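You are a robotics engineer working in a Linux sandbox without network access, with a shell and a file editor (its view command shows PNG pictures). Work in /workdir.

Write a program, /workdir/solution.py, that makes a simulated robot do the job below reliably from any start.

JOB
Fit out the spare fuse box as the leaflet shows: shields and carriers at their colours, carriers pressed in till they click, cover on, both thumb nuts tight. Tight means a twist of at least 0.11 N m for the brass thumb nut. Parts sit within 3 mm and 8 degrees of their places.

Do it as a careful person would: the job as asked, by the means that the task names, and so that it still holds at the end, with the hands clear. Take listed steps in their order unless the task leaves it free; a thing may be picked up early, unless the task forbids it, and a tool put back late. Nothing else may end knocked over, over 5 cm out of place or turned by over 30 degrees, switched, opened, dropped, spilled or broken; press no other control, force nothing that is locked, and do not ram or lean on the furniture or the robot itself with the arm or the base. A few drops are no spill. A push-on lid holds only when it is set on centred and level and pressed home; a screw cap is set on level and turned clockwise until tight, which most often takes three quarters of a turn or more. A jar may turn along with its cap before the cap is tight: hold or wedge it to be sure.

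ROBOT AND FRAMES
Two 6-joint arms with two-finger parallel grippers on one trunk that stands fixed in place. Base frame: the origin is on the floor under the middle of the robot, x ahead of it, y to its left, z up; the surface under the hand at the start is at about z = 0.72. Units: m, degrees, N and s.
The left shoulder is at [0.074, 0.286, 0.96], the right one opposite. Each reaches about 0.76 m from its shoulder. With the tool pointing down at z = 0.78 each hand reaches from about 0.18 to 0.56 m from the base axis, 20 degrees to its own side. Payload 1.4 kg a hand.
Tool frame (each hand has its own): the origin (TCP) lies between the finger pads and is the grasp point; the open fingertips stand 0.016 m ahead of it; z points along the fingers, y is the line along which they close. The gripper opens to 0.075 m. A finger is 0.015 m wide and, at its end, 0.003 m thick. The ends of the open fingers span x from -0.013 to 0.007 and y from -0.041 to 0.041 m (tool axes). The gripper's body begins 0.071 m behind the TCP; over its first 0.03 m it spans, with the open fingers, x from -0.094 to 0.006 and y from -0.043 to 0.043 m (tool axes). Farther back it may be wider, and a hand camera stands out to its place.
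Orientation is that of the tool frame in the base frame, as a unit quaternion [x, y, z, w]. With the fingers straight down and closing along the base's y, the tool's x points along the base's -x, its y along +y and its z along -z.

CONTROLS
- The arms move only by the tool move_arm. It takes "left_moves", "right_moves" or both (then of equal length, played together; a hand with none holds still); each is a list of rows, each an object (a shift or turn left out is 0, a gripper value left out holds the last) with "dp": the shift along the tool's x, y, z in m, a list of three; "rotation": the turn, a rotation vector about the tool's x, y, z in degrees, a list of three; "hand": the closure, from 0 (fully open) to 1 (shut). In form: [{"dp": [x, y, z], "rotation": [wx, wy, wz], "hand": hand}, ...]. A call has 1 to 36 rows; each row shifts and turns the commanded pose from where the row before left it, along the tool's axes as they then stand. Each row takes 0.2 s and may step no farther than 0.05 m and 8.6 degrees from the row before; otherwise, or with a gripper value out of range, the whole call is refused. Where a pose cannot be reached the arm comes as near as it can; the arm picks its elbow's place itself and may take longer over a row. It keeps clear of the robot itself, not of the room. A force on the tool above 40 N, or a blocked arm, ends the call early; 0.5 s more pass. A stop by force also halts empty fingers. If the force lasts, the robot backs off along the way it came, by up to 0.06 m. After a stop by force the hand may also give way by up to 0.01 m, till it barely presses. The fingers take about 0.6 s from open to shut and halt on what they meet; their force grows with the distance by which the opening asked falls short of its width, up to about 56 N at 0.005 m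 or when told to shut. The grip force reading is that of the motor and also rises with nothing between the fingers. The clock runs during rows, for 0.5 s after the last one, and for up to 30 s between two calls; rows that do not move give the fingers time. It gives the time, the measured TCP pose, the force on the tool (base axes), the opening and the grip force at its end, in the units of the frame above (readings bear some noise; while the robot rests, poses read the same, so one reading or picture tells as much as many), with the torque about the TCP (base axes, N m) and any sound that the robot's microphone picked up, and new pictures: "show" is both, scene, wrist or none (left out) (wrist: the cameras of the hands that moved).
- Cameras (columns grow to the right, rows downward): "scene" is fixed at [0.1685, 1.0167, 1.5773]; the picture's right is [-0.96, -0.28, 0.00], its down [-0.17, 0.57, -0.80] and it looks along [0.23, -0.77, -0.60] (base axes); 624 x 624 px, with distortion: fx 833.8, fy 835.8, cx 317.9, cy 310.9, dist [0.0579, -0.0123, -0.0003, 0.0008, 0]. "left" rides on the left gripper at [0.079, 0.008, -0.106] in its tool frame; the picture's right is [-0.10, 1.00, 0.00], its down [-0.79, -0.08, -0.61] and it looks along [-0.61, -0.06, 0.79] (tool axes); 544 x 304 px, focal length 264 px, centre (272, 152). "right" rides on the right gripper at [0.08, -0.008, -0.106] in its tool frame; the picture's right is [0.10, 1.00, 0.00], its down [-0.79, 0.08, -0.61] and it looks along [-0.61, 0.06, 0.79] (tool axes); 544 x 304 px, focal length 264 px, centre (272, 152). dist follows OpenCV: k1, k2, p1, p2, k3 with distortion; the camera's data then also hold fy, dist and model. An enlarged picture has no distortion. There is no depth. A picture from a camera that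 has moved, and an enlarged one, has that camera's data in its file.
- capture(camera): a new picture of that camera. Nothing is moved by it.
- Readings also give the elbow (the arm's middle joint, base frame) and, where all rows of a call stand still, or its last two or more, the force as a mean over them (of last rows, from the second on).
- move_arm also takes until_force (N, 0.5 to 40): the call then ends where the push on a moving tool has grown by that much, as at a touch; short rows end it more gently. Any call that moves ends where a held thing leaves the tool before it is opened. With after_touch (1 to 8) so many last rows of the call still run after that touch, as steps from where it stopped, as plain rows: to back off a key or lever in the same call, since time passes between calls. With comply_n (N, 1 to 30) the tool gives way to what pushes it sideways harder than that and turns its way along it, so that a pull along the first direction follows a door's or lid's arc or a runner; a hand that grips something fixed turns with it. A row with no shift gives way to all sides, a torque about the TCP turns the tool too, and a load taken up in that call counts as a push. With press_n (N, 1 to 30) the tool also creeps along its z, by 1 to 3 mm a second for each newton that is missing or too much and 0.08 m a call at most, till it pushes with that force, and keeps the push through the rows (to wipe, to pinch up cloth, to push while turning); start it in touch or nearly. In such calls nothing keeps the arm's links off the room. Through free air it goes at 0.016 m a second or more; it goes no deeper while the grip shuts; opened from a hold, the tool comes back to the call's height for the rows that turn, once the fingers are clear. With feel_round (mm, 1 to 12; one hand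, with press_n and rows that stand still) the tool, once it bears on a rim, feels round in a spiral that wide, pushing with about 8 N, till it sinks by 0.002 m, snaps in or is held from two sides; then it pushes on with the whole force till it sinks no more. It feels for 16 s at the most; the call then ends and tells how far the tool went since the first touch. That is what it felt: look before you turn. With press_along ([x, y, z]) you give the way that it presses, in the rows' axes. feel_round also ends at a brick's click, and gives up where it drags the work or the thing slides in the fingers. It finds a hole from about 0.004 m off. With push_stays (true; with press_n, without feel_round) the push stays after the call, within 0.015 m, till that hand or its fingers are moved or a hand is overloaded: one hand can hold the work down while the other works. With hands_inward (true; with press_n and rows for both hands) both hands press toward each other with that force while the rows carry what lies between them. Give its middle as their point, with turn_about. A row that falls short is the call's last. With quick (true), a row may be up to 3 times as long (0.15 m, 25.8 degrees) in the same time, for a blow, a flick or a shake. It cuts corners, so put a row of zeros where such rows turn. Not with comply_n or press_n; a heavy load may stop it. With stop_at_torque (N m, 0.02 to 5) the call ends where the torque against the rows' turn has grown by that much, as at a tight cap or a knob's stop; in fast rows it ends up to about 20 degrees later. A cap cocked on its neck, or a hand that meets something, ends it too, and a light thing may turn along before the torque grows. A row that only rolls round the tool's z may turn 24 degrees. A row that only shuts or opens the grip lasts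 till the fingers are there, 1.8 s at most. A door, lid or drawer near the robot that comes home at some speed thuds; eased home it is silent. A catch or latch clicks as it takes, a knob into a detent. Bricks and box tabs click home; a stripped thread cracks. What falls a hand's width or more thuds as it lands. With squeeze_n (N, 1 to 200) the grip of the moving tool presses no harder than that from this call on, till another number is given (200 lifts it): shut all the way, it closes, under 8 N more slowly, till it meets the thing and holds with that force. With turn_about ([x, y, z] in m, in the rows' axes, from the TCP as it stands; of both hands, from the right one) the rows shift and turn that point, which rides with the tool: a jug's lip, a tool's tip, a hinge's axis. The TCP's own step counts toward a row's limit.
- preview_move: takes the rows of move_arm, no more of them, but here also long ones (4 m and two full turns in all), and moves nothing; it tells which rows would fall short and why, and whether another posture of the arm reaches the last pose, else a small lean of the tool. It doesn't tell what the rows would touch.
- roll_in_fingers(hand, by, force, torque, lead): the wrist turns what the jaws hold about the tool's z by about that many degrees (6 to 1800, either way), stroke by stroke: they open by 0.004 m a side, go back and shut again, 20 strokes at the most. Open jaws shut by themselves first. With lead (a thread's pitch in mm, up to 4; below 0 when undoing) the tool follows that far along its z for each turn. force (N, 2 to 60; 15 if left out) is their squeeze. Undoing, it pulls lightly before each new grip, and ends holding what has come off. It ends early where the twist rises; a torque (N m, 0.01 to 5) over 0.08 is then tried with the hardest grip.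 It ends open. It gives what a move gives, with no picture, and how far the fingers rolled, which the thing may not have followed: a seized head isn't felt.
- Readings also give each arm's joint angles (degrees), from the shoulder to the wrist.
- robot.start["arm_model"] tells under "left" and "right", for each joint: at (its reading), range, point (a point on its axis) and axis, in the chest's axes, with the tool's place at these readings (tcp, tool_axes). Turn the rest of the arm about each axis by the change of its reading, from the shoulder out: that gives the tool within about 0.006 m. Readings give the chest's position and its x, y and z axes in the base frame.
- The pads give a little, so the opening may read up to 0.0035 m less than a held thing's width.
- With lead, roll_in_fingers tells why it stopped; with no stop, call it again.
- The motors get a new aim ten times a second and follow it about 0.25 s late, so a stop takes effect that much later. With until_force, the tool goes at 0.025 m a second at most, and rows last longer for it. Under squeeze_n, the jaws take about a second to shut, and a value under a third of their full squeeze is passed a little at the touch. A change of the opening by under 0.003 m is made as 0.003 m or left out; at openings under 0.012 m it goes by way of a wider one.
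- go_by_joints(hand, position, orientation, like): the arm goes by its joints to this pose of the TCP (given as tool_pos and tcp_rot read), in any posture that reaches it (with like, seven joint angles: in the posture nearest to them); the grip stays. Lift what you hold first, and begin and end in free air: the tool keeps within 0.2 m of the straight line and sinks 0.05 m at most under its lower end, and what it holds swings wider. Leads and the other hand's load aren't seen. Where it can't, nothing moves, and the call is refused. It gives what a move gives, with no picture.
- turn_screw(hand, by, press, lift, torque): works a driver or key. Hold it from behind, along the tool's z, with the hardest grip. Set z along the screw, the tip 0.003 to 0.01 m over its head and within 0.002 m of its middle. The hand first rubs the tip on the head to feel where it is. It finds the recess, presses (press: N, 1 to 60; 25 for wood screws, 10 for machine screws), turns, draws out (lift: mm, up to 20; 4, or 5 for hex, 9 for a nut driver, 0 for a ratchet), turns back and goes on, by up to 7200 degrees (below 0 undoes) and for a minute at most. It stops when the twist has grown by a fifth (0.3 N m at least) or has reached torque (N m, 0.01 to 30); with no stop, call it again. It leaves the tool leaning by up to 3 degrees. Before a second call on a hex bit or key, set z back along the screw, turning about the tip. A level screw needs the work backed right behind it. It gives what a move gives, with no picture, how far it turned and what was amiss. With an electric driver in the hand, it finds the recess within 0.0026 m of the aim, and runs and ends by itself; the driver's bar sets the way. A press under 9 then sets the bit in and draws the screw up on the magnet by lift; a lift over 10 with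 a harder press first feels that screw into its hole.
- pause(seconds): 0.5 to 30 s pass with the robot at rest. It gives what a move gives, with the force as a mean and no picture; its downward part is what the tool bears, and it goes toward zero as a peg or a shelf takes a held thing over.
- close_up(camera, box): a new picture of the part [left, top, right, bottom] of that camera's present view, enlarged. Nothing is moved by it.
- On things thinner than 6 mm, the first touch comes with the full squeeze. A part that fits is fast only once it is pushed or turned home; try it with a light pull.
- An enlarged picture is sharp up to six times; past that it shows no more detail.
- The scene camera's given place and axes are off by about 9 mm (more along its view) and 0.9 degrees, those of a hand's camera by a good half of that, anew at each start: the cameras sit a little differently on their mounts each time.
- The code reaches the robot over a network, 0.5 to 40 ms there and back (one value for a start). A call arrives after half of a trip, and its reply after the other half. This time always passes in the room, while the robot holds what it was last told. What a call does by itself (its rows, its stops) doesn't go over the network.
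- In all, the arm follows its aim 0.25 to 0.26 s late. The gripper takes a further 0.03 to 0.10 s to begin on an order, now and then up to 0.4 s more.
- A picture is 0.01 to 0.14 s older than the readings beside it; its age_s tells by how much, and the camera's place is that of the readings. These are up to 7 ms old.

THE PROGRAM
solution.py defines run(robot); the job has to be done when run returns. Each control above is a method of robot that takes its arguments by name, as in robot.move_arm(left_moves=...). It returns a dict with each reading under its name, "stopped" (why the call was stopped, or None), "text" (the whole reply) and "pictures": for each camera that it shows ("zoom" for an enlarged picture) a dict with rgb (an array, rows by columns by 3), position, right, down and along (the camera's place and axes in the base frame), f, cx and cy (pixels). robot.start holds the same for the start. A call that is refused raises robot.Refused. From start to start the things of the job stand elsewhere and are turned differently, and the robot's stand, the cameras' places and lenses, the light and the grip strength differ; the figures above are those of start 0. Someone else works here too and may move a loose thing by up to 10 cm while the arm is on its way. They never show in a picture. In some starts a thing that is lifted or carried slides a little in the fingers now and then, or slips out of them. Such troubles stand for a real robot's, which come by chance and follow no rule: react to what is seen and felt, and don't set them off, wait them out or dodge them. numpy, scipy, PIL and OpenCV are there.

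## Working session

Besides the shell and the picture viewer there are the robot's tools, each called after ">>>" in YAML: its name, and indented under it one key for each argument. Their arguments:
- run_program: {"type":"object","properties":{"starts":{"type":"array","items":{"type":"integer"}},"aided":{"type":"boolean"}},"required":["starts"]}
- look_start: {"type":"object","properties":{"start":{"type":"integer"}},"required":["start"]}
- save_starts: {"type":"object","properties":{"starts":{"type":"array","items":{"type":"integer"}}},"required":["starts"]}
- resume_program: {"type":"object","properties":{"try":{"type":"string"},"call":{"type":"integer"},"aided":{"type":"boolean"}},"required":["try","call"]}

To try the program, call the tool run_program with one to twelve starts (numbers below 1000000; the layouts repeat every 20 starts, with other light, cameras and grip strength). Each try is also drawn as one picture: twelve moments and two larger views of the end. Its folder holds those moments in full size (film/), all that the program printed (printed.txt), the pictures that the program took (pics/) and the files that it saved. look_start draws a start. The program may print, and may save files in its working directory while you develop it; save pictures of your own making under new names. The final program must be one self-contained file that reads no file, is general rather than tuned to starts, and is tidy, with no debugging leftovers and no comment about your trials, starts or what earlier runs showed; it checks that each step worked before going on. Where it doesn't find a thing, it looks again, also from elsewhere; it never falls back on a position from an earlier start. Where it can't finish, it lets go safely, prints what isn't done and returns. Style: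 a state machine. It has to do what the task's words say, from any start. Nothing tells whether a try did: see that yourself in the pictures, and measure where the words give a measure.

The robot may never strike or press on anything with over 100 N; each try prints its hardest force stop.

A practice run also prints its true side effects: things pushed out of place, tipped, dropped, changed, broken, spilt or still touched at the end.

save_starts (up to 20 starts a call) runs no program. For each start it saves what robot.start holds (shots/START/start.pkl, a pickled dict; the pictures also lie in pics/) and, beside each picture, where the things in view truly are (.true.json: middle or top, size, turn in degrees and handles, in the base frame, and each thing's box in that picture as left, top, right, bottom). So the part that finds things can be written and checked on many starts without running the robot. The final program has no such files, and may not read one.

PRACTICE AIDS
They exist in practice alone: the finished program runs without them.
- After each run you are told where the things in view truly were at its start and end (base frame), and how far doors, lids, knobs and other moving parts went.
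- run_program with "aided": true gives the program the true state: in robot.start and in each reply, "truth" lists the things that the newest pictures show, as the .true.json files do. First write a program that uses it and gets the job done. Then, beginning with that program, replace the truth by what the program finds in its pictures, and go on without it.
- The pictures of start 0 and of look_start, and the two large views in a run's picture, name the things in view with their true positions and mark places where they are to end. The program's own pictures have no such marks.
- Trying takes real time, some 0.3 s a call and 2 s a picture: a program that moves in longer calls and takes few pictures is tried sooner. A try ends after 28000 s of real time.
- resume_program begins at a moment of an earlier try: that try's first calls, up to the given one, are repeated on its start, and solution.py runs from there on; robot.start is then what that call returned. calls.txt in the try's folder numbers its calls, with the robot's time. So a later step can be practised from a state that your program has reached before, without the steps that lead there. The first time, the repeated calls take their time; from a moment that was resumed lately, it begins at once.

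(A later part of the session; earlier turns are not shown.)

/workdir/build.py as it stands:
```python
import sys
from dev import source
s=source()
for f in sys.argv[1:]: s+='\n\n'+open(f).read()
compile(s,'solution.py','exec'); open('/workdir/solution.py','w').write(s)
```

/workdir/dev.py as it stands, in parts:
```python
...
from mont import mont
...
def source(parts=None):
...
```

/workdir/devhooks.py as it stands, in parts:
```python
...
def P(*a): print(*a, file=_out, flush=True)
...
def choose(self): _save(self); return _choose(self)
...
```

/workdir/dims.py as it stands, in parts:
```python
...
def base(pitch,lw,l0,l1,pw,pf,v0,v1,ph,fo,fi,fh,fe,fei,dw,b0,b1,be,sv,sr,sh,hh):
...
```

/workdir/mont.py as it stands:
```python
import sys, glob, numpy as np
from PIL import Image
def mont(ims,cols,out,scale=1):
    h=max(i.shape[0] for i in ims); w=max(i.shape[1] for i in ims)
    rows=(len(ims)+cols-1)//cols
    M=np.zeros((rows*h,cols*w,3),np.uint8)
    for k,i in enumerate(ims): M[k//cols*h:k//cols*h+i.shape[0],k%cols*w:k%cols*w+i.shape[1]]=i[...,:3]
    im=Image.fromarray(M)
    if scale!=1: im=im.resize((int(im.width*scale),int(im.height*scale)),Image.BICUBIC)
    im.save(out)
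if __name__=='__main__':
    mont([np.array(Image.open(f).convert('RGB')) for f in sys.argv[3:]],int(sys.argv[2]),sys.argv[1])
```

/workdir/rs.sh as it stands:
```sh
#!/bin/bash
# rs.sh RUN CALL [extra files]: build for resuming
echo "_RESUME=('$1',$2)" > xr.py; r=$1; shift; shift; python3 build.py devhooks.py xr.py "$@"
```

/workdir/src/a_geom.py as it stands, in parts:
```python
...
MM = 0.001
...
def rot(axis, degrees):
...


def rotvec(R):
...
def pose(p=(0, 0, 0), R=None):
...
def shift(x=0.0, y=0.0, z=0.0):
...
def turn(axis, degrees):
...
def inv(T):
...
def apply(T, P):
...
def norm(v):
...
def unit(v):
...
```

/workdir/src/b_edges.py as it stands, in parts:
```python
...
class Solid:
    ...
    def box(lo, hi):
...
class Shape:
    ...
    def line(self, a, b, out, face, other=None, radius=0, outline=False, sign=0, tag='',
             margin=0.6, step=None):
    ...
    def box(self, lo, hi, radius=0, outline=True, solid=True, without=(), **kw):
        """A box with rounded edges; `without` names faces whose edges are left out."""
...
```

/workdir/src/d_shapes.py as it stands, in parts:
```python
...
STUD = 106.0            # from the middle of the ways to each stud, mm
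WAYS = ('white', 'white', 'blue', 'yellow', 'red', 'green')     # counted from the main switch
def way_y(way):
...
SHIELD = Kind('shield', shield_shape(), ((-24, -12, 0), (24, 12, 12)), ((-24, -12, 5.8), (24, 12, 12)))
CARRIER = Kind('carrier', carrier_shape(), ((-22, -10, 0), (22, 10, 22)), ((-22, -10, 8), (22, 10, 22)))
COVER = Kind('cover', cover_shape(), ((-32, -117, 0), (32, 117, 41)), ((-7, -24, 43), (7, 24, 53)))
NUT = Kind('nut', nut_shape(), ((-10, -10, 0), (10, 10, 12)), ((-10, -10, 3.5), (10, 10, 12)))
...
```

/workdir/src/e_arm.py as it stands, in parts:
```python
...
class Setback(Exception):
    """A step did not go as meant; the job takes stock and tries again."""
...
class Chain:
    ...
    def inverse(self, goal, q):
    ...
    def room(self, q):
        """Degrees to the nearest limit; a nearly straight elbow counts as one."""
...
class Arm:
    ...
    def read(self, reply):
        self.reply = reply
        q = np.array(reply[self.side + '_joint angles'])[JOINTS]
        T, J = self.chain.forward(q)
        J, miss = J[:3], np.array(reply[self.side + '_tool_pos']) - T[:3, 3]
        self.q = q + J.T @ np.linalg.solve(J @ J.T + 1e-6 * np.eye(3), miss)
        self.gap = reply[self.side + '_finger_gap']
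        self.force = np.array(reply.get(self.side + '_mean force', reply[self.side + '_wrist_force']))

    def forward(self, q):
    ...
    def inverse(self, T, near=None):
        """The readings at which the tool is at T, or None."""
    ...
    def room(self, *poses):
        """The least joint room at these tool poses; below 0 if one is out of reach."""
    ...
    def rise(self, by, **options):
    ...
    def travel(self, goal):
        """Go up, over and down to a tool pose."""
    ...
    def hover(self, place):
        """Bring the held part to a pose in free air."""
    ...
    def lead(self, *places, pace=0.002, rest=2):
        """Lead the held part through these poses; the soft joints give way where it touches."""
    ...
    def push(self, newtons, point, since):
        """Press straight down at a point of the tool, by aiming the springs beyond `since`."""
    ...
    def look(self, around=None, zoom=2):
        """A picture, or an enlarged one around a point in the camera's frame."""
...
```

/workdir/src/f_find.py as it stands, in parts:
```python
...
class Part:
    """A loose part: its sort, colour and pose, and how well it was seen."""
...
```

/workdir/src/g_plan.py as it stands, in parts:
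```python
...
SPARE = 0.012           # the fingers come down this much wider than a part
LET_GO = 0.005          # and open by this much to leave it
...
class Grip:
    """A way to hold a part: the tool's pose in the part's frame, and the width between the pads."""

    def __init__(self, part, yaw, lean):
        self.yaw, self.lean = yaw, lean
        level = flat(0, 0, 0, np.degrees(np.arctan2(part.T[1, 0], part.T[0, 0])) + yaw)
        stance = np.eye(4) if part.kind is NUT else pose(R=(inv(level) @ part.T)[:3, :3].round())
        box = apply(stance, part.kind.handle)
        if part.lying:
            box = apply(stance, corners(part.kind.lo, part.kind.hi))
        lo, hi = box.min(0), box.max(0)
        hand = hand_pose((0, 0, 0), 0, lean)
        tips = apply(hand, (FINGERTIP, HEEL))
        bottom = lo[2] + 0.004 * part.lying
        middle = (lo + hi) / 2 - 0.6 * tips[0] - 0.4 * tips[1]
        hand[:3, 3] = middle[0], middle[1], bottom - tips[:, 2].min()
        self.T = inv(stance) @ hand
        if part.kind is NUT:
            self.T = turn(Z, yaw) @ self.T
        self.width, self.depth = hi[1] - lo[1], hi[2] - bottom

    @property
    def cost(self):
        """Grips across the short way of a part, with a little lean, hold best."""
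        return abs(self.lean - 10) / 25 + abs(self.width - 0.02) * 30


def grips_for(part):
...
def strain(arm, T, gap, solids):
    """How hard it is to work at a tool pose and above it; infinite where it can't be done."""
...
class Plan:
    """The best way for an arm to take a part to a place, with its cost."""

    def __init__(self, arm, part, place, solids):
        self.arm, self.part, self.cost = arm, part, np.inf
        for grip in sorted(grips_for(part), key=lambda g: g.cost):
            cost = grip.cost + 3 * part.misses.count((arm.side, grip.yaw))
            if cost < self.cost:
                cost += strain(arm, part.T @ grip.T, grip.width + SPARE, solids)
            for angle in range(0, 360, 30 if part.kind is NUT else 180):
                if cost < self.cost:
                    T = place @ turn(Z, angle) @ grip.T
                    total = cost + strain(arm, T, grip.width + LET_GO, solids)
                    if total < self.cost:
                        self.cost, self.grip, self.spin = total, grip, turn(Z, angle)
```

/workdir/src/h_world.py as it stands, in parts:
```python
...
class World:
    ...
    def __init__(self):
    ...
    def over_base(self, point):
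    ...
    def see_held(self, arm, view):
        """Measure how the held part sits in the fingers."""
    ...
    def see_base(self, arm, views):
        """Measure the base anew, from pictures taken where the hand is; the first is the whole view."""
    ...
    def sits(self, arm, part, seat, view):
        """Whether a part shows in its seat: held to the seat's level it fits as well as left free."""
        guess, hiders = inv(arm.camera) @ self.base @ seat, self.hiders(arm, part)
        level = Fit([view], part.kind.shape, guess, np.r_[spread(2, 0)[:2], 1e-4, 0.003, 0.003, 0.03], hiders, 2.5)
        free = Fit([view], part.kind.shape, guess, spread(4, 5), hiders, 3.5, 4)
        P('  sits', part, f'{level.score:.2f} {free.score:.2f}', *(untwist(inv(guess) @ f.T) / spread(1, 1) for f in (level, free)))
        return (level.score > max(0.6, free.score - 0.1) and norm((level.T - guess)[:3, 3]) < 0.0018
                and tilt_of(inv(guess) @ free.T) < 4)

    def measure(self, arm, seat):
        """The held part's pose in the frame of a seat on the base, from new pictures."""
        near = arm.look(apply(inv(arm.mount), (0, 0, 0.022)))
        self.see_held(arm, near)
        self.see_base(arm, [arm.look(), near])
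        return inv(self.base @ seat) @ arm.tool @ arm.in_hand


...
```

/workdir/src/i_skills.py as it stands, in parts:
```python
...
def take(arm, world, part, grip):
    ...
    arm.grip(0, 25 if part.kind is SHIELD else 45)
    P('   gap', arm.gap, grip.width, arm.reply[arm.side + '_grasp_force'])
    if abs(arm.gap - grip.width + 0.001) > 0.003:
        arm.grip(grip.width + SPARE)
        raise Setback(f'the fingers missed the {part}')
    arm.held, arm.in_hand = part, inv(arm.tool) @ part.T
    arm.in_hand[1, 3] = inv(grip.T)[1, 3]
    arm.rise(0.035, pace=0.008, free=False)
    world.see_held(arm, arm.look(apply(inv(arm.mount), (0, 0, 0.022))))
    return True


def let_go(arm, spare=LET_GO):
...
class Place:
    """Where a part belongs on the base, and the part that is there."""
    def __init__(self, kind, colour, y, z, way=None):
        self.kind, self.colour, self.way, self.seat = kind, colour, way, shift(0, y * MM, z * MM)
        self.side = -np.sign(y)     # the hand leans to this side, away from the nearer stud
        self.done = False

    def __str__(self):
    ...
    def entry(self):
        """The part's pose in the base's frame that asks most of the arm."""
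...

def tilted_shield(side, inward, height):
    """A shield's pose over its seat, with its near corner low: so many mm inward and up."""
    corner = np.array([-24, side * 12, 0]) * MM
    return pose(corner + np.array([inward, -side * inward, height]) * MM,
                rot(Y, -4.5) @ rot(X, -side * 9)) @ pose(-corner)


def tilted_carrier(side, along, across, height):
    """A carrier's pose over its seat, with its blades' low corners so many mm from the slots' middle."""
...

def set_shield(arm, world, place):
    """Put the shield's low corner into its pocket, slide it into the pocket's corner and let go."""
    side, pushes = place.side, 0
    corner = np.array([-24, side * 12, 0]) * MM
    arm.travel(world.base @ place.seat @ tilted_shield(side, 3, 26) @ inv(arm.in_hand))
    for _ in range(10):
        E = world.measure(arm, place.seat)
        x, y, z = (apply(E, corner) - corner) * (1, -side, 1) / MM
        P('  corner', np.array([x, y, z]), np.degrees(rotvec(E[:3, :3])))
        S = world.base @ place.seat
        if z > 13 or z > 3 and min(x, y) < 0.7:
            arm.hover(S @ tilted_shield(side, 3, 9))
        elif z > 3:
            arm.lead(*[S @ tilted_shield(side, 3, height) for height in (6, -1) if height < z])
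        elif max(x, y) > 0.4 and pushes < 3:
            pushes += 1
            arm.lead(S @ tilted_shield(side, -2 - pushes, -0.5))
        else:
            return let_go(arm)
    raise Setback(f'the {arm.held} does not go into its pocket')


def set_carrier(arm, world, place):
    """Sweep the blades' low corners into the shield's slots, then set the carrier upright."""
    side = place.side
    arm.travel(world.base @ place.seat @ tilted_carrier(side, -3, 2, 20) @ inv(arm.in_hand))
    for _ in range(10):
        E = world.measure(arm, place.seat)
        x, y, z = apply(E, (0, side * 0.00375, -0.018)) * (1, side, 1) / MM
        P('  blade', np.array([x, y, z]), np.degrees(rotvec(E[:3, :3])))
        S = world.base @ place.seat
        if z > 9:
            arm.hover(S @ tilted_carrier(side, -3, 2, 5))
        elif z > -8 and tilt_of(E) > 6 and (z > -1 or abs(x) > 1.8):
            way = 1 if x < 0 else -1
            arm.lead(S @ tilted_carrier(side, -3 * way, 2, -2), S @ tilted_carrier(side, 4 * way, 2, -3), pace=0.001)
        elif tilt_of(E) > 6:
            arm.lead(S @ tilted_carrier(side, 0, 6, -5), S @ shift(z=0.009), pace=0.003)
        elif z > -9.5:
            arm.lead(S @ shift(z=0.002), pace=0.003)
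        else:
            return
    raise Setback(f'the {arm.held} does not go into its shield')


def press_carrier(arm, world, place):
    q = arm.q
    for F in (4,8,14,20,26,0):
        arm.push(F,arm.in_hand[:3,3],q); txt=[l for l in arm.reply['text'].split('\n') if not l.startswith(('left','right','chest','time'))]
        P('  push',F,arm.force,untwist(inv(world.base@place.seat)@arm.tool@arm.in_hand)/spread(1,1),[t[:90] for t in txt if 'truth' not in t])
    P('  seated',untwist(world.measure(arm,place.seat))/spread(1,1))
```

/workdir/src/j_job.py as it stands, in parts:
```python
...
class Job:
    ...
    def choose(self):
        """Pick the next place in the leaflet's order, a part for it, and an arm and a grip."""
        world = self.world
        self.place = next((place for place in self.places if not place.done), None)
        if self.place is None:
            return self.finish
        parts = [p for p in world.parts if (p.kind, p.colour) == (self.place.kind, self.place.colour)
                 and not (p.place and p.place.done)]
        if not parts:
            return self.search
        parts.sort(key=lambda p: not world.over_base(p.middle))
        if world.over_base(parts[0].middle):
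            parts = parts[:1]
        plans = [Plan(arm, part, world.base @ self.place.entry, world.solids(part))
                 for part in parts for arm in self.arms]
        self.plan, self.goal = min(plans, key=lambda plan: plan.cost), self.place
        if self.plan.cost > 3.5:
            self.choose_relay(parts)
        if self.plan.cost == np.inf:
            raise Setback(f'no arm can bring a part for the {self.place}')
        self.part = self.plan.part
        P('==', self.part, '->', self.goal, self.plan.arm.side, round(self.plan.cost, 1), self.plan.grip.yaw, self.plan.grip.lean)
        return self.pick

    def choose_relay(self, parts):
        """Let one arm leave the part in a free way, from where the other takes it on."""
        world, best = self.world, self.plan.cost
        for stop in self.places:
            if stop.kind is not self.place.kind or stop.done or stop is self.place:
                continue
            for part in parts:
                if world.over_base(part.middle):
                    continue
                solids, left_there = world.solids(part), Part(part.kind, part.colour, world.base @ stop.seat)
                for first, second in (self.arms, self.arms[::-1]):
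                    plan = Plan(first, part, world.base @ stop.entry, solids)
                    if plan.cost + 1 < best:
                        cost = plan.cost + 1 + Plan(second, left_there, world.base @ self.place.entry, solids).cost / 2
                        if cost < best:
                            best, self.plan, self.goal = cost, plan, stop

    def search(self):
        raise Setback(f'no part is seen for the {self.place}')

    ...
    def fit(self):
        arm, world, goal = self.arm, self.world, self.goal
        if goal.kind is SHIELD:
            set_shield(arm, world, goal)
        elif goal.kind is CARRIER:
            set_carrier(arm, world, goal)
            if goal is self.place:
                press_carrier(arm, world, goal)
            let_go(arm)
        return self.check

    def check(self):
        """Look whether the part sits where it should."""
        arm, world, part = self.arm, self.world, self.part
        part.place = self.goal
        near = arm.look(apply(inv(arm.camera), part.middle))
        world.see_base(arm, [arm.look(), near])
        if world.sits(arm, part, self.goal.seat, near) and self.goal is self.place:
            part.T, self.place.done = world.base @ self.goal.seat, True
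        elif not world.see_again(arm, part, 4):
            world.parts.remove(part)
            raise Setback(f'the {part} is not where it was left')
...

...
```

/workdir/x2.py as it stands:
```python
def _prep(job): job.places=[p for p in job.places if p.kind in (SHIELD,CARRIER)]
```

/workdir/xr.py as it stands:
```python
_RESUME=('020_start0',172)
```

>>> resume_program:
  try: "020_start0"
  call: 172
  aided: true

```text
start 0: the program ran to its end; ended at 392 s after 113 calls; force stops 0; side effects: fb carrier0 is still touched; picture: runs/021_start0/film.png
truly, at the start (base frame, m): six-way fuse base middle [0.458, -0.039, 0.755], turned -93.0 degrees; green fuse shield middle [0.462, 0.261, 0.73], turned -15.0 degrees; red fuse shield middle [0.384, 0.347, 0.73], turned -89.0 degrees; yellow fuse shield middle [0.473, 0.208, 0.73], turned -89.0 degrees; blue fuse shield middle [0.387, 0.207, 0.73], turned -89.0 degrees; white fuse shield middle [0.47, 0.348, 0.73], turned -89.0 degrees; white fuse shield middle [0.385, 0.277, 0.73], turned -89.0 degrees; fuse cover middle [0.565, 0.28, 0.75], turned -89.0 degrees; green fuse carrier middle [0.396, -0.405, 0.745], turned -90.0 degrees; red fuse carrier middle [0.482, -0.265, 0.745], turned -90.0 degrees; yellow fuse carrier middle [0.396, -0.265, 0.745], turned -90.0 degrees; blue fuse carrier middle [0.482, -0.335, 0.745], turned -90.0 degrees; white fuse carrier middle [0.396, -0.335, 0.745], turned -90.0 degrees; white fuse carrier middle [0.482, -0.405, 0.745], turned -90.0 degrees; brass thumb nut middle [0.539, -0.269, 0.73], turned -51.0 degrees; brass thumb nut middle [0.568, -0.375, 0.73], turned -90.0 degrees
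truly, at the end (base frame, m): six-way fuse base middle [0.458, -0.039, 0.755], turned -93.0 degrees; green fuse shield middle [0.464, 0.066, 0.746], turned -93.0 degrees; red fuse shield middle [0.462, 0.034, 0.746], turned -93.0 degrees; yellow fuse shield middle [0.46, 0.002, 0.746], turned 87.0 degrees; blue fuse shield middle [0.458, -0.03, 0.746], turned -93.0 degrees; white fuse shield middle [0.456, -0.094, 0.746], turned -93.0 degrees; white fuse shield middle [0.457, -0.062, 0.746], turned -93.0 degrees; fuse cover middle [0.565, 0.28, 0.75], turned -89.0 degrees; green fuse carrier middle [0.463, 0.067, 0.766], turned -93.0 degrees; yellow fuse carrier middle [0.396, -0.265, 0.745], turned -90.0 degrees; fuse shield tray middle [0.477, 0.279, 0.728], turned -89.0 degrees; fuse box leaflet middle [0.783, -0.07, 0.853], turned -93.0 degrees; fuse carrier tray middle [0.488, -0.335, 0.731], turned -90.0 degrees
fit: the green carrier does not go into its shield
```

```bash
cd /workdir && grep -v -e ' cal ' -e '^\[' -e '   see' -e ' off ' -e gap -e '^#' runs/021_start0/log.txt | cut -c1-150 | awk '/carrier ->/{f=1} f||/sits|==|@/'
```

```text
@ call 172
== red shield -> red shield in way 5 left 1.0 0 10
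  sits red shield 0.80 0.81 [-0.1  -0.29  0.08  0.04 -0.14 -0.56] [-1.07 -0.39  1.29  0.13  0.23 -0.51]
@ call 213
== yellow shield -> yellow shield in way 4 left 3.2 90 10
  sits yellow shield 0.82 0.85 [-0.44 -0.48 -0.06 -0.16  0.01 -0.23] [-0.31 -1.2  -0.93 -1.8  -0.44  0.03]
@ call 242
== green carrier -> green carrier in way 6 right 1.2 180 28
   held 0.75 [-0.75  0.   -0.23  0.21 -0.1  -0.04]
   held 0.79 [-0.45 -0.05  0.54 -0.03 -0.37  0.  ]
   base 0.78 1 471 [-2.23  2.63 -2.05  0.51  0.27 -0.12]
  blade [-7.5   4.98 15.03] [10.75  0.23  0.54]
   held 0.80 [-0.27 -0.   -0.01 -0.02  1.22 -0.  ]
   base 0.83 1 452 [ 1.24 -1.24 -0.37  0.2   0.13 -0.1 ]
  blade [-6.93  2.02  3.12] [11.19  1.51  0.34]
   held 0.80 [ 0.03 -0.01 -0.03 -0.01  0.01 -0.02]
   base 0.82 1 392 [ 0.2  -0.58  0.51 -0.22 -0.08 -0.1 ]
  blade [ 1.64 -2.55 -0.38] [12.61  0.21  0.7 ]
   held 0.75 [-1.   -0.07  0.46 -0.09  0.56 -0.11]
   base 0.79 1 588 [-1.28  2.81  0.94  0.25 -0.2   0.23]
  blade [-3.25  3.65 -3.45] [11.69  0.69 -0.38]
   held 0.79 [ 1.25  0.03 -0.42  0.   -1.72  0.02]
   base 0.76 1 386 [ 1.12 -2.19 -1.23 -0.11  0.22 -0.16]
  blade [ 4.   -3.44  0.59] [12.24 -2.22  0.03]
   held 0.75 [-1.42 -0.08  0.53 -0.03  1.81 -0.09]
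   base 0.81 1 559 [-1.11  2.27  1.1   0.16 -0.18  0.23]
  blade [-3.52  2.35 -2.3 ] [11.93  1.48 -0.08]
   held 0.78 [ 0.31  0.1  -0.18  0.14 -0.08  0.16]
   base 0.77 1 426 [ 1.14 -2.43 -1.1  -0.17  0.16 -0.25]
  blade [-0.67 -0.34 -0.88] [12.02  0.14  0.85]
   held 0.77 [ 0.08  0.03 -0.03  0.06 -0.17  0.12]
   base 0.82 1 472 [ 0.1  -0.   -0.26 -0.01 -0.05  0.01]
  blade [-0.5   0.91 -1.65] [11.79  0.42  0.79]
   held 0.74 [-0.14  0.09  0.06  0.24  0.18  0.05]
   base 0.77 1 495 [-1.32  2.09  0.45  0.03 -0.08  0.33]
  blade [-2.11  2.15 -4.12] [0.86 0.68 0.01]
   held 0.75 [ 0.43 -0.02 -0.12 -0.11 -0.14  0.01]
   base 0.80 1 480 [-0.07  0.19 -0.56 -0.    0.04  0.06]
  blade [-1.64  2.2  -5.55] [-0.16 -0.08  0.3 ]
!! the green carrier does not go into its shield
```

```bash
cd /workdir && python3 - <<'E'
p='src/i_skills.py'; s=open(p).read()
a=s.index('def set_carrier('); b=s.index('def press_carrier(')
s=s[:a]+'''def set_carrier(arm, world, place):
    """Sweep the blades' low corners into the shield's slots, then set the carrier upright."""
    side, way, step = place.side, 1, 'hover'
    arm.travel(world.base @ place.seat @ tilted_carrier(side, -4.5, 1, 20) @ inv(arm.in_hand))
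    for _ in range(16):
        E = world.measure(arm, place.seat)
        x, y, z = apply(E, (0, side * 0.00375, -0.018)) * (way, side, 1) / MM
        P('  blade', step, np.array([x, y, z]), np.degrees(rotvec(E[:3, :3])))
        S = world.base @ place.seat
        tilted = lambda along, across, height: S @ tilted_carrier(side, way * along, across, height)
        if step == 'upright':
            if z < -3.5:
                return
            way, step = -way, 'hover'
            arm.rise(0.008, free=False)
        if step == 'hover':
            if z > 9 or not -9 < x < -1.5:
                arm.hover(tilted(-4.5, 1, 5))
            else:
                arm.lead(tilted(min(x, -4), 1, -2.5), tilted(5, 1, -3), pace=0.0015)
                step = 'sweep'
        elif x > 3.3 and z > -1.5:
            way = -way
            arm.lead(tilted(5, 1, -3), pace=0.0015)
        else:
            arm.lead(tilted(0, 6.5, -5), S @ shift(z=0.009), S @ shift(z=0.005), pace=0.003)
            step = 'upright'
    raise Setback(f'the {arm.held} does not go into its shield')


'''+s[b:]
open(p,'w').write(s)
E
echo "def _prep(job): job.places=[p for p in job.places if p.kind is SHIELD or p.kind is CARRIER and p.way>3]" > x2.py
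ls runs/021_start0; head -2 runs/021_start0/calls.txt;  tail -1 runs/021_start0/calls.txt; ./rs.sh 021_start0 242 x2.py
```

```text
calls.txt
film
film.png
log.pkl
log.txt
mov.pkl
pics
printed.txt
solution.py
st172.pkl
st213.pkl
st242.pkl
1 0.8 s go_by_joints
2 5.3 s move_arm
285 391.6 s move_arm
```

>>> resume_program:
  try: "021_start0"
  call: 242
  aided: true

```text
start 0: the program ran to its end; ended at 437 s after 76 calls; force stops 0; side effects: none; picture: runs/022_start0/film.png
truly, at the start (base frame, m): six-way fuse base middle [0.458, -0.039, 0.755], turned -93.0 degrees; green fuse shield middle [0.462, 0.261, 0.73], turned -15.0 degrees; red fuse shield middle [0.384, 0.347, 0.73], turned -89.0 degrees; yellow fuse shield middle [0.473, 0.208, 0.73], turned -89.0 degrees; blue fuse shield middle [0.387, 0.207, 0.73], turned -89.0 degrees; white fuse shield middle [0.47, 0.348, 0.73], turned -89.0 degrees; white fuse shield middle [0.385, 0.277, 0.73], turned -89.0 degrees; fuse cover middle [0.565, 0.28, 0.75], turned -89.0 degrees; green fuse carrier middle [0.396, -0.405, 0.745], turned -90.0 degrees; red fuse carrier middle [0.482, -0.265, 0.745], turned -90.0 degrees; yellow fuse carrier middle [0.396, -0.265, 0.745], turned -90.0 degrees; blue fuse carrier middle [0.482, -0.335, 0.745], turned -90.0 degrees; white fuse carrier middle [0.396, -0.335, 0.745], turned -90.0 degrees; white fuse carrier middle [0.482, -0.405, 0.745], turned -90.0 degrees; brass thumb nut middle [0.539, -0.269, 0.73], turned -51.0 degrees; brass thumb nut middle [0.568, -0.375, 0.73], turned -90.0 degrees
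truly, at the end (base frame, m): six-way fuse base middle [0.458, -0.039, 0.755], turned -93.0 degrees; green fuse shield middle [0.464, 0.065, 0.746], turned -93.0 degrees; red fuse shield middle [0.462, 0.033, 0.746], turned -93.0 degrees; yellow fuse shield middle [0.46, 0.002, 0.746], turned 87.0 degrees; blue fuse shield middle [0.458, -0.03, 0.746], turned -93.0 degrees; white fuse shield middle [0.456, -0.094, 0.746], turned -93.0 degrees; white fuse shield middle [0.457, -0.062, 0.746], turned -93.0 degrees; fuse cover middle [0.565, 0.28, 0.75], turned -89.0 degrees; green fuse carrier middle [0.463, 0.064, 0.754], turned -93.0 degrees; red fuse carrier middle [0.462, 0.033, 0.754], turned -93.0 degrees; yellow fuse carrier middle [0.396, -0.265, 0.745], turned -90.0 degrees; blue fuse carrier middle [0.482, -0.335, 0.745], turned -90.0 degrees; white fuse carrier middle [0.396, -0.335, 0.745], turned -90.0 degrees; white fuse carrier middle [0.482, -0.405, 0.745], turned -90.0 degrees; brass thumb nut middle [0.539, -0.269, 0.73], turned -51.0 degrees; brass thumb nut middle [0.568, -0.375, 0.73], turned -90.0 degrees
```

```bash
cd /workdir && cat > lg.sh <<'E'
#!/bin/bash
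grep -v -e ' cal ' -e '^\[' -e '   see' -e '   base 0.[78]. 1' -e '   gap' -e '   off' -e '^#' runs/$1*/log.txt | awk '!/ held/ || !/held 0.[78]. \[ ?-?0\.[0-9 ]* +-?0\.[0-9 ]* +-?0\./' | cut -c1-${2:-170}
E
./lg.sh 022 330
```

```text
@ call 242
== green carrier -> green carrier in way 6 right 1.2 180 28
   held 0.77 [-1.83 -0.14 -0.61 -0.3   1.91  0.14]
  blade hover [-5.94  2.59 17.03] [10.68  0.43  0.28]
   held 0.79 [-1.41 -0.02  0.79  0.07  1.04  0.09]
  blade hover [-7.43  1.12  4.78] [11.78  0.93  0.16]
  blade sweep [ 1.79 -2.63 -0.4 ] [12.63 -0.07  0.44]
   held 0.73 [-1.42 -0.15  0.69 -0.26  0.88 -0.11]
  blade upright [-2.58  4.53 -4.36] [-0.08  0.92  0.03]
  push 4 [ 0.34 -0.3   2.96] [-2.62 -0.65 14.12 -0.07  1.    0.16] []
  push 8 [1.08 0.7  4.93] [-3.28 -0.8  12.19 -0.06  1.13  0.19] []
  push 14 [ 0.74 -0.6   8.98] [-5.35 -2.38  5.05 -0.42  1.43  0.25] []
  push 20 [ 1.68 -0.15 16.29] [-6.38 -3.57 -1.74 -0.59  1.55  0.34] ['heard: snap']
  push 26 [ 1.46 -0.25 23.31] [-8.88 -5.45 -4.93 -0.94  2.    0.39] []
  push 0 [2.97 2.22 3.78] [-2.24 -1.28  2.72  0.2   0.65 -0.  ] []
  seated [-2.94 -1.71  1.81 -0.26  1.04 -0.26]
  sits green carrier 0.81 0.85 [ 0.1  -1.76  0.07  0.1  -0.07 -0.31] [-1.65 -1.55  1.53  0.88  1.59 -0.18]
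@ call 280
== red carrier -> red carrier in way 5 right 0.6 0 20
  blade hover [-9.52 -2.61 19.09] [12.27  0.52  0.6 ]
  blade hover [-8.19 -2.9   5.1 ] [12.57  0.22  0.59]
  blade sweep [ 2.5  -2.41 -0.57] [12.03  0.18  0.26]
   held 0.76 [-1.67 -0.22  1.06 -0.37  2.24 -0.09]
  blade upright [-2.25  4.38 -4.19] [-0.05  2.37  0.03]
  push 4 [-3.03 -2.72  1.97] [-1.72 -0.86 13.99 -0.15  2.44  0.12] []
  push 8 [0.66 0.08 3.62] [-2.05 -1.07 13.36 -0.11  2.56  0.12] []
  push 14 [1.56 0.84 9.2 ] [-2.92 -2.52  5.55 -0.57  2.84  0.18] []
  push 20 [-0.78 -0.99 15.35] [-4.87 -3.2  -1.29 -0.98  3.31  0.25] ['heard: snap']
  push 26 [-0.52 -0.58 22.69] [-7.04 -5.28 -4.45 -1.37  3.72  0.24] []
  push 0 [-1.52 -0.77  3.8 ] [-1.51 -1.42  2.08 -0.47  2.63  0.07] []
  seated [-1.51 -1.07  1.13 -0.29  2.47 -0.  ]
  sits red carrier 0.80 0.85 [ 0.22 -1.18  0.04 -0.04  0.09 -0.24] [-1.86 -1.27  1.87 -0.1   3.16 -0.14]
@ call 317
```

```bash
cd /workdir && python3 - <<'E'
p='src/i_skills.py'; s=open(p).read()
a=s.index('def press_carrier(')
s=s[:a]+'''def press_carrier(arm):
    """Press harder and harder till the carrier clicks; False if it doesn't."""
    since = arm.q
    for newtons in (5, 9, 13, 17, 21, 25, 29, 32, 34, 34, 34):
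        arm.push(newtons, arm.in_hand[:3, 3], since)
        P('  push', newtons, arm.force, arm.heard)
        if 'snap' in arm.heard:
            break
    clicked = 'snap' in arm.heard
    for share in (0.5, 0):
        arm.push(share * newtons, arm.in_hand[:3, 3], since)
    return clicked


def slides(miss, tries):
    """Two points of a line through the goal and past it, a little aside after the first tries."""
    way = unit(-miss) if norm(miss) > 1.5 else rot(Z, 70 * tries)[:2, 0]
    aside = np.array([-way[1], way[0]]) * (0, 0, 1.6, -1.6)[tries % 4]
    return aside, aside + way * min(4 + tries / 2, 6)


def cover_pose(end, first, second, heights):
    """The cover's pose with its holes so many mm beside and above their places; `end` names the first."""
    a, b = (np.array([x, y + k * end * STUD, z]) * MM
            for k, (x, y), z in zip((1, -1), (first, second), heights))
    y = end * unit(a - b)
    x = unit(np.cross(y, Z))
    return pose(a, np.c_[x, y, np.cross(x, y)]) @ shift(0, -end * STUD * MM, -0.041)


def set_cover(arm, world, place):
    """Lower the cover round the studs, slide one hole onto its stud and then the other."""
    end, centred, tries = 1, np.zeros(2), 0
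    top = shift(z=0.041)
    arm.travel(world.base @ shift(z=0.058) @ inv(arm.in_hand))
    for _ in range(30):
        E = world.measure(arm, place.seat)
        holes = [(apply(E, np.array([0, k * STUD, 41]) * MM) / MM - (0, k * STUD, 41)) for k in (end, -end)]
        (*first, low), (*second, high) = holes
        P('  holes', *holes, np.degrees(rotvec(E[:3, :3])))
        S = world.base @ top
        if low > 40:
            far = max(norm(first), norm(second)) > 3.5
            arm.hover(S @ cover_pose(end, centred, centred, (57, 57) if far else (17, 24)))
        elif low > 14.5:
            arm.lead(S @ cover_pose(end, centred, centred, (8, 18)))
        elif max(low, high) < 2.5:
            return let_go(arm)
        elif max(low, high) < 9.5:
            arm.lead(S @ shift(z=-0.041 - 0.005), pace=0.004)
        elif low > 9.5:
            arm.lead(*[S @ cover_pose(end, p, p, (8, 18)) for p in slides(np.array(first), tries)], pace=0.001)
            tries += 1
        elif high > 14.5:
            arm.lead(S @ cover_pose(end, centred, centred, (5, 8)))
            tries = 0
        else:
            way = -np.sign(second[0])
            arm.lead(S @ cover_pose(end, centred, (way * (5 + tries), 0), (5, 8)), pace=0.001)
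            tries += 1
    raise Setback('the cover does not go onto its studs')


def set_down(arm, world, place):
    """Stand the held part on a level face of the fuse box."""
    arm.travel(world.base @ place.seat @ shift(z=0.012) @ inv(arm.in_hand))
    for _ in range(4):
        height = world.measure(arm, place.seat)[2, 3]
        P('  height', height / MM)
        if height < 0.0025:
            break
        arm.lead(world.base @ place.seat @ shift(z=-0.002), pace=0.004)
    let_go(arm)


def set_nut(arm, world, place):
    """Slide the nut's hole onto the stud's tip."""
    arm.travel(world.base @ place.seat @ shift(z=0.022) @ inv(arm.in_hand))
    tries = 0
    for _ in range(8):
        E = world.measure(arm, place.seat)
        *miss, z = E[:3, 3] / MM
        P('  nut', E[:3, 3] / MM, np.degrees(rotvec(E[:3, :3])), arm.force)
        S = world.base @ place.seat
        at = lambda p, height: S @ pose(np.r_[p, height] * MM)
        if z > 17:
            arm.hover(at((0, 0), 13))
        elif z > 11:
            arm.lead(at((0, 0), 4))
        else:
            arm.lead(*[at(p, 4) for p in slides(np.array(miss), tries)], pace=0.001)
            tries += 1
'''
s=s.replace('''        self.side = -np.sign(y)     # the hand leans to this side, away from the nearer stud
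        self.done = False
''','''        self.side = -np.sign(y)     # the hand leans to this side, away from the nearer stud
        self.on_stud, self.done = abs(y) == STUD, False
''')
open(p,'w').write(s)

p='src/e_arm.py'; s=open(p).read()
s=s.replace('''        self.gap = reply[self.side + '_finger_gap']
''','''        self.gap = reply[self.side + '_finger_gap']
        self.heard = ' '.join(line for line in reply['text'].splitlines() if line.startswith('heard'))
''')
open(p,'w').write(s)

p='src/g_plan.py'; s=open(p).read()
s=s.replace('''    if part.lying:
        yaws = (90, 270)
    else:
''','''    if part.lying:
        yaws = (90, 270)
    elif part.kind is COVER:
        yaws = (0, 180)
    else:
''')
s=s.replace('''    def __init__(self, arm, part, place, solids):
        self.arm, self.part, self.cost = arm, part, np.inf
        for grip in sorted(grips_for(part), key=lambda g: g.cost):
''','''    def __init__(self, arm, part, place, solids, upright=False):
        self.arm, self.part, self.cost = arm, part, np.inf
        for grip in sorted((g for g in grips_for(part) if not (upright and g.lean)), key=lambda g: g.cost):
''')
open(p,'w').write(s)

p='src/j_job.py'; s=open(p).read()
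s=s.replace("plans = [Plan(arm, part, world.base @ self.place.entry, world.solids(part))","plans = [Plan(arm, part, world.base @ self.place.entry, world.solids(part), self.place.on_stud)")
a=s.index('    def choose_relay('); b=s.index('    def search(')
s=s[:a]+'''    def choose_relay(self, parts):
        """Leave the part in a free way or on the cover, from where it is taken on with a new grip."""
        world, place, best = self.world, self.place, self.plan.cost
        stops = [p for p in self.places if p.kind is place.kind and not p.done and p is not place]
        if place.kind is NUT:
            stops = [Place(NUT, 'brass', y, 41) for y in (-70, 70)]
        for stop, part in itertools.product(stops, parts):
            if world.over_base(part.middle):
                continue
            solids, left_there = world.solids(part), Part(part.kind, part.colour, world.base @ stop.seat)
            onward = min(Plan(arm, left_there, world.base @ place.entry, solids, place.on_stud).cost
                         for arm in self.arms)
            for arm in self.arms:
                plan = Plan(arm, part, world.base @ stop.entry, solids)
                if plan.cost + 1 + onward / 2 < best:
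                    best, self.plan, self.goal = plan.cost + 1 + onward / 2, plan, stop

'''+s[b:]
s=s.replace('''            if goal is self.place:
                press_carrier(arm, world, goal)
            let_go(arm)
''','''            if goal is self.place:
                press_carrier(arm)
            let_go(arm)
        elif goal.kind is COVER:
            set_cover(arm, world, goal)
        elif goal.on_stud:
            set_nut(arm, world, goal)
            return None
        else:
            set_down(arm, world, goal)
''')
open(p,'w').write(s)
p='src/h_world.py'; s=open(p).read()
s=s.replace("norm((level.T - guess)[:3, 3]) < 0.0018","norm((level.T - guess)[:3, 3]) < (0.0018 if part.kind is SHIELD else 0.0027)")
s=s.replace('''        near = arm.look(apply(inv(arm.mount), (0, 0, 0.022)))
        self.see_held(arm, near)
        self.see_base(arm, [arm.look(), near])
''','''        views = [arm.look()]
        if arm.held.kind is not COVER:
            views.append(arm.look(apply(inv(arm.mount), (0, 0, 0.022))))
        self.see_held(arm, views[-1])
        self.see_base(arm, views)
''')
open(p,'w').write(s)
p='src/i_skills.py'; s=open(p).read()
s=s.replace("    world.see_held(arm, arm.look(apply(inv(arm.mount), (0, 0, 0.022))))","    world.see_held(arm, arm.look(None if part.kind is COVER else apply(inv(arm.mount), (0, 0, 0.022))))")
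open(p,'w').write(s)
p='src/j_job.py'; s=open(p).read()
s=s.replace('''        near = arm.look(apply(inv(arm.camera), part.middle))
        world.see_base(arm, [arm.look(), near])
        if world.sits(arm, part, self.goal.seat, near) and''','''        views = [arm.look()] + [arm.look(apply(inv(arm.camera), part.middle))] * (part.kind is not COVER)
        world.see_base(arm, views)
        if world.sits(arm, part, self.goal.seat, views[-1]) and''')
open(p,'w').write(s)
E
cat > x2.py <<'E'
def _prep(job):
    old={(p.kind,p.way):p for p in job.places}
    new=[Place(SHIELD, WAYS[way], way_y(way), 0, way) for way in (0, 1, 2, 5, 4, 3)]+[Place(CARRIER, WAYS[way], way_y(way), 12, way) for way in (5, 4, 3, 2, 1, 0)]
    job.places=[old.get((p.kind,p.way),p) for p in new]+[Place(COVER, 'cream', 0, 0)]+[Place(NUT, 'brass', side * STUD, 41) for side in (1, -1)]
    for p in job.places[:12]: p.on_stud=False
E
./rs.sh 022_start0 317 x2.py
```

```text
(no output)
```

>>> resume_program:
  try: "022_start0"
  call: 317
  aided: true

```text
start 0: the program ran to its end; ended at 497 s after 46 calls; force stops 0; side effects: fb carrier3 is still touched; picture: runs/023_start0/film.png
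truly, at the start (base frame, m): six-way fuse base middle [0.458, -0.039, 0.755], turned -93.0 degrees; green fuse shield middle [0.462, 0.261, 0.73], turned -15.0 degrees; red fuse shield middle [0.384, 0.347, 0.73], turned -89.0 degrees; yellow fuse shield middle [0.473, 0.208, 0.73], turned -89.0 degrees; blue fuse shield middle [0.387, 0.207, 0.73], turned -89.0 degrees; white fuse shield middle [0.47, 0.348, 0.73], turned -89.0 degrees; white fuse shield middle [0.385, 0.277, 0.73], turned -89.0 degrees; fuse cover middle [0.565, 0.28, 0.75], turned -89.0 degrees; green fuse carrier middle [0.396, -0.405, 0.745], turned -90.0 degrees; red fuse carrier middle [0.482, -0.265, 0.745], turned -90.0 degrees; yellow fuse carrier middle [0.396, -0.265, 0.745], turned -90.0 degrees; blue fuse carrier middle [0.482, -0.335, 0.745], turned -90.0 degrees; white fuse carrier middle [0.396, -0.335, 0.745], turned -90.0 degrees; white fuse carrier middle [0.482, -0.405, 0.745], turned -90.0 degrees; brass thumb nut middle [0.539, -0.269, 0.73], turned -51.0 degrees; brass thumb nut middle [0.568, -0.375, 0.73], turned -90.0 degrees
truly, at the end (base frame, m): six-way fuse base middle [0.458, -0.039, 0.755], turned -93.0 degrees; red fuse shield middle [0.462, 0.033, 0.746], turned -93.0 degrees; yellow fuse shield middle [0.461, 0.002, 0.746], turned 87.0 degrees; blue fuse shield middle [0.459, -0.03, 0.746], turned -93.0 degrees; white fuse shield middle [0.456, -0.094, 0.746], turned -93.0 degrees; white fuse shield middle [0.457, -0.062, 0.746], turned -93.0 degrees; fuse cover middle [0.565, 0.28, 0.75], turned -89.0 degrees; yellow fuse carrier middle [0.461, 0.001, 0.754], turned -93.0 degrees; blue fuse carrier middle [0.481, -0.335, 0.777], turned -90.0 degrees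; white fuse carrier middle [0.482, -0.405, 0.745], turned -90.0 degrees; brass thumb nut middle [0.539, -0.269, 0.73], turned -51.0 degrees; brass thumb nut middle [0.568, -0.375, 0.73], turned -90.0 degrees; fuse carrier tray middle [0.488, -0.335, 0.731], turned -90.0 degrees; fuse shield tray middle [0.477, 0.279, 0.728], turned -89.0 degrees; fuse box leaflet middle [0.783, -0.07, 0.853], turned -93.0 degrees
fit: the right hand does not reach there
```

```bash
cd /workdir && ./lg.sh 023 | grep -v -e 'push [0-9]* .*\] $'
```

```text
@ call 317
== yellow carrier -> yellow carrier in way 4 right 0.6 0 20
  blade hover [-6.25 -1.48 19.03] [11.64  0.54  0.57]
  blade hover [-5.76 -2.13  4.58] [12.06  0.18  0.31]
  blade sweep [ 2.45 -2.28 -0.77] [11.87  0.24  0.31]
  blade upright [-0.78  3.64 -5.44] [ 0.29  1.33 -0.08]
  push 21 [-0.47 -0.25 16.48] heard: snap
  sits yellow carrier 0.79 0.84 [ 0.49 -0.54  0.06 -0.04  0.05 -0.35] [-1.8  -0.64  2.19 -0.1   3.19 -0.16]
@ call 353
== blue carrier -> blue carrier in way 3 right 0.2 0 10
!! the right hand does not reach there
```

```bash
cd /workdir && cat > t_o.py <<'E'
from dev import *
def P(*a): print(*a)
exec(source())
class U(pickle.Unpickler):
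    def persistent_load(self, k): return None if k == 'robot' else globals()[k]
def load(run,n): return U(open(glob.glob(f'runs/{run}*/st{n}.pkl')[0],'rb')).load()
E
cat > t1.py <<'E'
from t_o import *
j=load('023',353); j.choose(); a=j.right; pl=j.plan
ih=inv(pl.spin@pl.grip.T)
for name,T in (('pick',j.part.T),('seat',j.world.base@j.place.seat),('tilt',j.world.base@j.place.seat@tilted_carrier(1,-4.5,1,20))):
    for dz in (0,0.03,0.06,0.09):
        G=shift(z=dz)@T@(pl.grip.T if name=='pick' else inv(ih)); print(name,dz,G[:3,3],a.inverse(G),a.room(G))
E
python3 t1.py
```

```text
== blue carrier -> blue carrier in way 3 right 0.2 0 10
pick 0 [ 0.46 -0.34  0.76] [-5.21 47.81 86.45 38.04 88.05 -3.42] 31.22289228906991
pick 0.03 [ 0.46 -0.34  0.79] [-5.21 44.55 84.73 43.01 88.05 -3.42] 30.365785049576672
pick 0.06 [ 0.46 -0.34  0.82] [-5.21 41.81 82.17 48.31 88.05 -3.42] 29.087186306031484
pick 0.09 [ 0.46 -0.34  0.85] [-5.21 39.64 78.73 53.93 88.05 -3.42] 27.363295889793207
seat 0 [ 0.45 -0.03  0.78] [32.28 58.24 63.06 51.78 93.43 36.61] 19.532079322450308
seat 0.03 [ 0.45 -0.03  0.81] [32.28 55.91 60.42 56.74 93.43 36.61] 18.21231315950495
seat 0.06 [ 0.45 -0.03  0.84] [32.28 54.28 56.56 62.25 93.43 36.61] 16.278311910206845
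seat 0.09 [ 0.45 -0.03  0.87] [32.28 53.5  51.16 68.43 93.43 36.61] 13.578180411540764
tilt 0 [ 0.44 -0.02  0.81] [ 36.34  67.47  37.01  76.57 103.24  40.  ] 6.504502945914844
tilt 0.03 [ 0.44 -0.02  0.84] [ 36.34  68.34  28.46  84.25 103.24  40.  ] 2.2278694843877815
tilt 0.06 [ 0.44 -0.02  0.87] None -9
tilt 0.09 [ 0.44 -0.02  0.9 ] None -9
```

```bash
cd /workdir && python3 - <<'E'
p='src/i_skills.py'; s=open(p).read()
s=s.replace('''        self.side = -np.sign(y)     # the hand leans to this side, away from the nearer stud
''','')
a=s.index('    @property\n    def entry('); b=s.index('def tilted_shield(')
s=s[:a]+'''    def entries(self, base):
        """For each side that the hand may tilt to, the part's poses on its way in."""
        S = base @ self.seat
        if self.kind is SHIELD:
            return {side: [S @ tilted_shield(side, 0, 1)] for side in (1, -1)}
        if self.kind is CARRIER:
            return {side: [S @ tilted_carrier(side, 0, 4, 0), S] for side in (1, -1)}
        return {0: [S]}


'''+s[b:]
s=s.replace('def set_shield(arm, world, place):','def set_shield(arm, world, place, side):').replace("    side, pushes = place.side, 0\n    corner = np.array([-24, side * 12, 0]) * MM\n","    corner, pushes = np.array([-24, side * 12, 0]) * MM, 0\n")
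s=s.replace('def set_carrier(arm, world, place):','def set_carrier(arm, world, place, side):').replace("side, way, step = place.side, 1, 'hover'","way, step = 1, 'hover'")
open(p,'w').write(s)
p='src/g_plan.py'; s=open(p).read()
a=s.index('    def __init__(self, arm, part, place, solids')
s=s[:a]+'''    def __init__(self, arm, part, entries, solids, upright=False):
        self.arm, self.part, self.cost = arm, part, np.inf
        for grip in sorted((g for g in grips_for(part) if not (upright and g.lean)), key=lambda g: g.cost):
            cost = grip.cost + 3 * part.misses.count((arm.side, grip.yaw))
            if cost < self.cost:
                cost += strain(arm, part.T @ grip.T, grip.width + SPARE, solids)
            for side, angle in itertools.product(entries, range(0, 360, 30 if part.kind is NUT else 180)):
                if cost < self.cost:
                    total = cost + max(strain(arm, T @ turn(Z, angle) @ grip.T, grip.width + LET_GO, solids)
                                       for T in entries[side])
                    if total < self.cost:
                        self.cost, self.grip, self.spin, self.side = total, grip, turn(Z, angle), side
'''
open(p,'w').write(s)
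p='src/j_job.py'; s=open(p).read()
s=s.replace("world.base @ self.place.entry","self.place.entries(world.base)").replace("world.base @ place.entry","place.entries(world.base)").replace("world.base @ stop.entry","stop.entries(world.base)")
s=s.replace("set_shield(arm, world, goal)","set_shield(arm, world, goal, self.plan.side)").replace("set_carrier(arm, world, goal)","set_carrier(arm, world, goal, self.plan.side)")
s=s.replace("self.plan.grip.yaw, self.plan.grip.lean)","self.plan.grip.yaw, self.plan.grip.lean, self.plan.side)")
open(p,'w').write(s)
E
cat > t1.py <<'E'
from t_o import *
j=load('023',353); j.choose()
E
python3 t1.py; ./rs.sh 023_start0 353
```

```text
== blue carrier -> blue carrier in way 3 right 0.2 0 10 -1
```

>>> resume_program:
  try: "023_start0"
  call: 353
  aided: true

```text
start 0: the program ran to its end; ended at 760 s after 182 calls; force stops 0; side effects: fb carrier5 is still touched; picture: runs/024_start0/film.png
truly, at the start (base frame, m): six-way fuse base middle [0.458, -0.039, 0.755], turned -93.0 degrees; green fuse shield middle [0.462, 0.261, 0.73], turned -15.0 degrees; red fuse shield middle [0.384, 0.347, 0.73], turned -89.0 degrees; yellow fuse shield middle [0.473, 0.208, 0.73], turned -89.0 degrees; blue fuse shield middle [0.387, 0.207, 0.73], turned -89.0 degrees; white fuse shield middle [0.47, 0.348, 0.73], turned -89.0 degrees; white fuse shield middle [0.385, 0.277, 0.73], turned -89.0 degrees; fuse cover middle [0.565, 0.28, 0.75], turned -89.0 degrees; green fuse carrier middle [0.396, -0.405, 0.745], turned -90.0 degrees; red fuse carrier middle [0.482, -0.265, 0.745], turned -90.0 degrees; yellow fuse carrier middle [0.396, -0.265, 0.745], turned -90.0 degrees; blue fuse carrier middle [0.482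, -0.335, 0.745], turned -90.0 degrees; white fuse carrier middle [0.396, -0.335, 0.745], turned -90.0 degrees; white fuse carrier middle [0.482, -0.405, 0.745], turned -90.0 degrees; brass thumb nut middle [0.539, -0.269, 0.73], turned -51.0 degrees; brass thumb nut middle [0.568, -0.375, 0.73], turned -90.0 degrees
truly, at the end (base frame, m): six-way fuse base middle [0.455, -0.034, 0.767], turned -94.0 degrees; green fuse shield middle [0.464, 0.069, 0.749], turned -94.0 degrees; red fuse shield middle [0.461, 0.037, 0.752], turned -94.0 degrees; yellow fuse shield middle [0.458, 0.006, 0.754], turned 85.0 degrees; blue fuse shield middle [0.456, -0.027, 0.757], turned -94.0 degrees; white fuse shield middle [0.451, -0.089, 0.763], turned -94.0 degrees; white fuse shield middle [0.453, -0.058, 0.76], turned -95.0 degrees; fuse cover middle [0.565, 0.28, 0.75], turned -89.0 degrees; green fuse carrier middle [0.463, 0.069, 0.757], turned -94.0 degrees; red fuse carrier middle [0.461, 0.037, 0.76], turned -95.0 degrees; yellow fuse carrier middle [0.458, 0.006, 0.763], turned -95.0 degrees; blue fuse carrier middle [0.456, -0.026, 0.766], turned -95.0 degrees; white fuse carrier middle [0.454, -0.057, 0.768], turned -95.0 degrees; white fuse carrier middle [0.451, -0.088, 0.772], turned -93.0 degrees; fuse carrier tray middle [0.487, -0.335, 0.731], turned -90.0 degrees; fuse box leaflet middle [0.783, -0.07, 0.853], turned -93.0 degrees
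pick: the fingers do not get down to the white carrier
fit: the base is not clearly seen
```

```bash
cd /workdir && ./lg.sh 024 | grep -v -e 'push [0-9]* .*\] $'
```

```text
@ call 353
== blue carrier -> blue carrier in way 3 right 0.2 0 10 -1
  blade hover [-6.45 -2.95 19.87] [11.95  1.19  0.76]
  blade hover [-5.03 -1.14  7.3 ] [11.74  0.61  0.34]
  blade sweep [ 0.33 -2.33  0.68] [11.9   0.96  0.3 ]
  blade upright [ 0.48 -2.1   1.53] [1.36 0.36 0.19]
   base 0.73 3 457 [ 1.8  -1.54  1.66  0.62 -0.25 -0.08]
  blade hover [-2.85 -3.21  1.97] [10.79  0.27  0.17]
  blade sweep [-1.67 -3.2   1.28] [13.31 -1.33  0.37]
  blade upright [-2.42 -0.35  1.7 ] [ 0.97 -0.26 -0.29]
   base 0.76 3 431 [ 1.54 -1.98  0.24  0.24  0.11 -0.16]
  blade sweep [ 0.07 -8.    1.2 ] [12.31 -0.07  0.36]
  blade upright [ 1.08 -3.08  1.77] [ 1.52  0.11 -0.33]
   base 0.73 3 462 [ 1.83 -1.54  1.91  0.4  -0.04 -0.16]
  blade hover [-0.99 -4.8   3.07] [11.51 -0.4   0.06]
  blade hover [-3.89 -1.56  5.18] [12.32 -0.06  0.11]
  blade sweep [-1.37 -0.84  1.59] [12.42 -0.81 -0.49]
  blade upright [-1.43 -1.24  1.88] [ 0.97 -0.97 -0.26]
  blade hover [-8.2  -3.74  3.35] [11.36 -0.    0.51]
  blade sweep [ 0.74 -2.51  0.79] [12.35 -0.2   0.18]
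  blade upright [-1.95  3.57 -4.96] [ 0.75  0.89 -0.41]
  push 21 [ 0.34 -0.65 16.89] heard: snap
  sits blue carrier 0.83 0.84 [-0.16 -0.49  0.11  0.03 -0.02 -0.88] [-1.55 -0.47  2.02  0.28  0.89 -0.77]
@ call 430
== white carrier -> white carrier in way 2 right 0.2 0 10 -1
  blade hover [-6.37 -5.35 18.68] [11.7   0.57 -0.02]
  blade hover [-7.43 -4.08  2.11] [11.86 -0.09  0.15]
  blade sweep [ 2.47 -2.14 -0.82] [11.83  0.21  0.14]
  blade upright [-0.6   2.54 -5.33] [ 0.7   0.71 -0.57]
  push 21 [-0.65 -0.81 16.44] heard: snap
  sits white carrier 0.82 0.81 [ 0.46  1.01 -0.01  0.04  0.07 -1.16] [-1.26  1.49  1.68  1.46  0.08 -1.02]
@ call 469
== white carrier -> white carrier in way 1 right 1.3 0 10 1
!! the fingers do not get down to the white carrier
@ call 486
== white carrier -> white carrier in way 1 right 1.6 90 10 -1
  blade hover [-4.62 -4.32 19.5 ] [11.82  0.64 -0.12]
   base 0.76 2 625 [ 1.55 -2.27 -0.29 -0.1  -0.07 -0.27]
  blade hover [-4.89 -3.86  4.51] [12.03 -0.05  0.06]
   base 0.75 2 556 [-0.32  0.6   0.09  0.13 -0.05  0.13]
  blade sweep [ 2.75 -1.3  -0.59] [12.46  0.66 -0.05]
  blade upright [-0.19  4.3  -5.49] [-1.29  0.59 -0.59]
  push 21 [-0.8  -0.62 16.37] heard: snap
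  sits white carrier 0.80 0.73 [ 0.21  0.25  0.01 -0.06  0.04 -0.94] [ 1.48 -2.94  3.02 -2.92 -3.28 -3.41]
@ call 520
== white carrier -> white carrier in way 1 right 1.6 90 10 1
   held 0.65 [ 0.06  0.11 -0.16 -0.21  0.18  0.2 ]
   held 0.68 [-0.31  0.81 -0.47  1.07  0.56  0.58]
   base 0.41 2 425 [-0.92  2.9  -4.37 -1.57 -1.01 -0.37]
!! the base is not clearly seen
```

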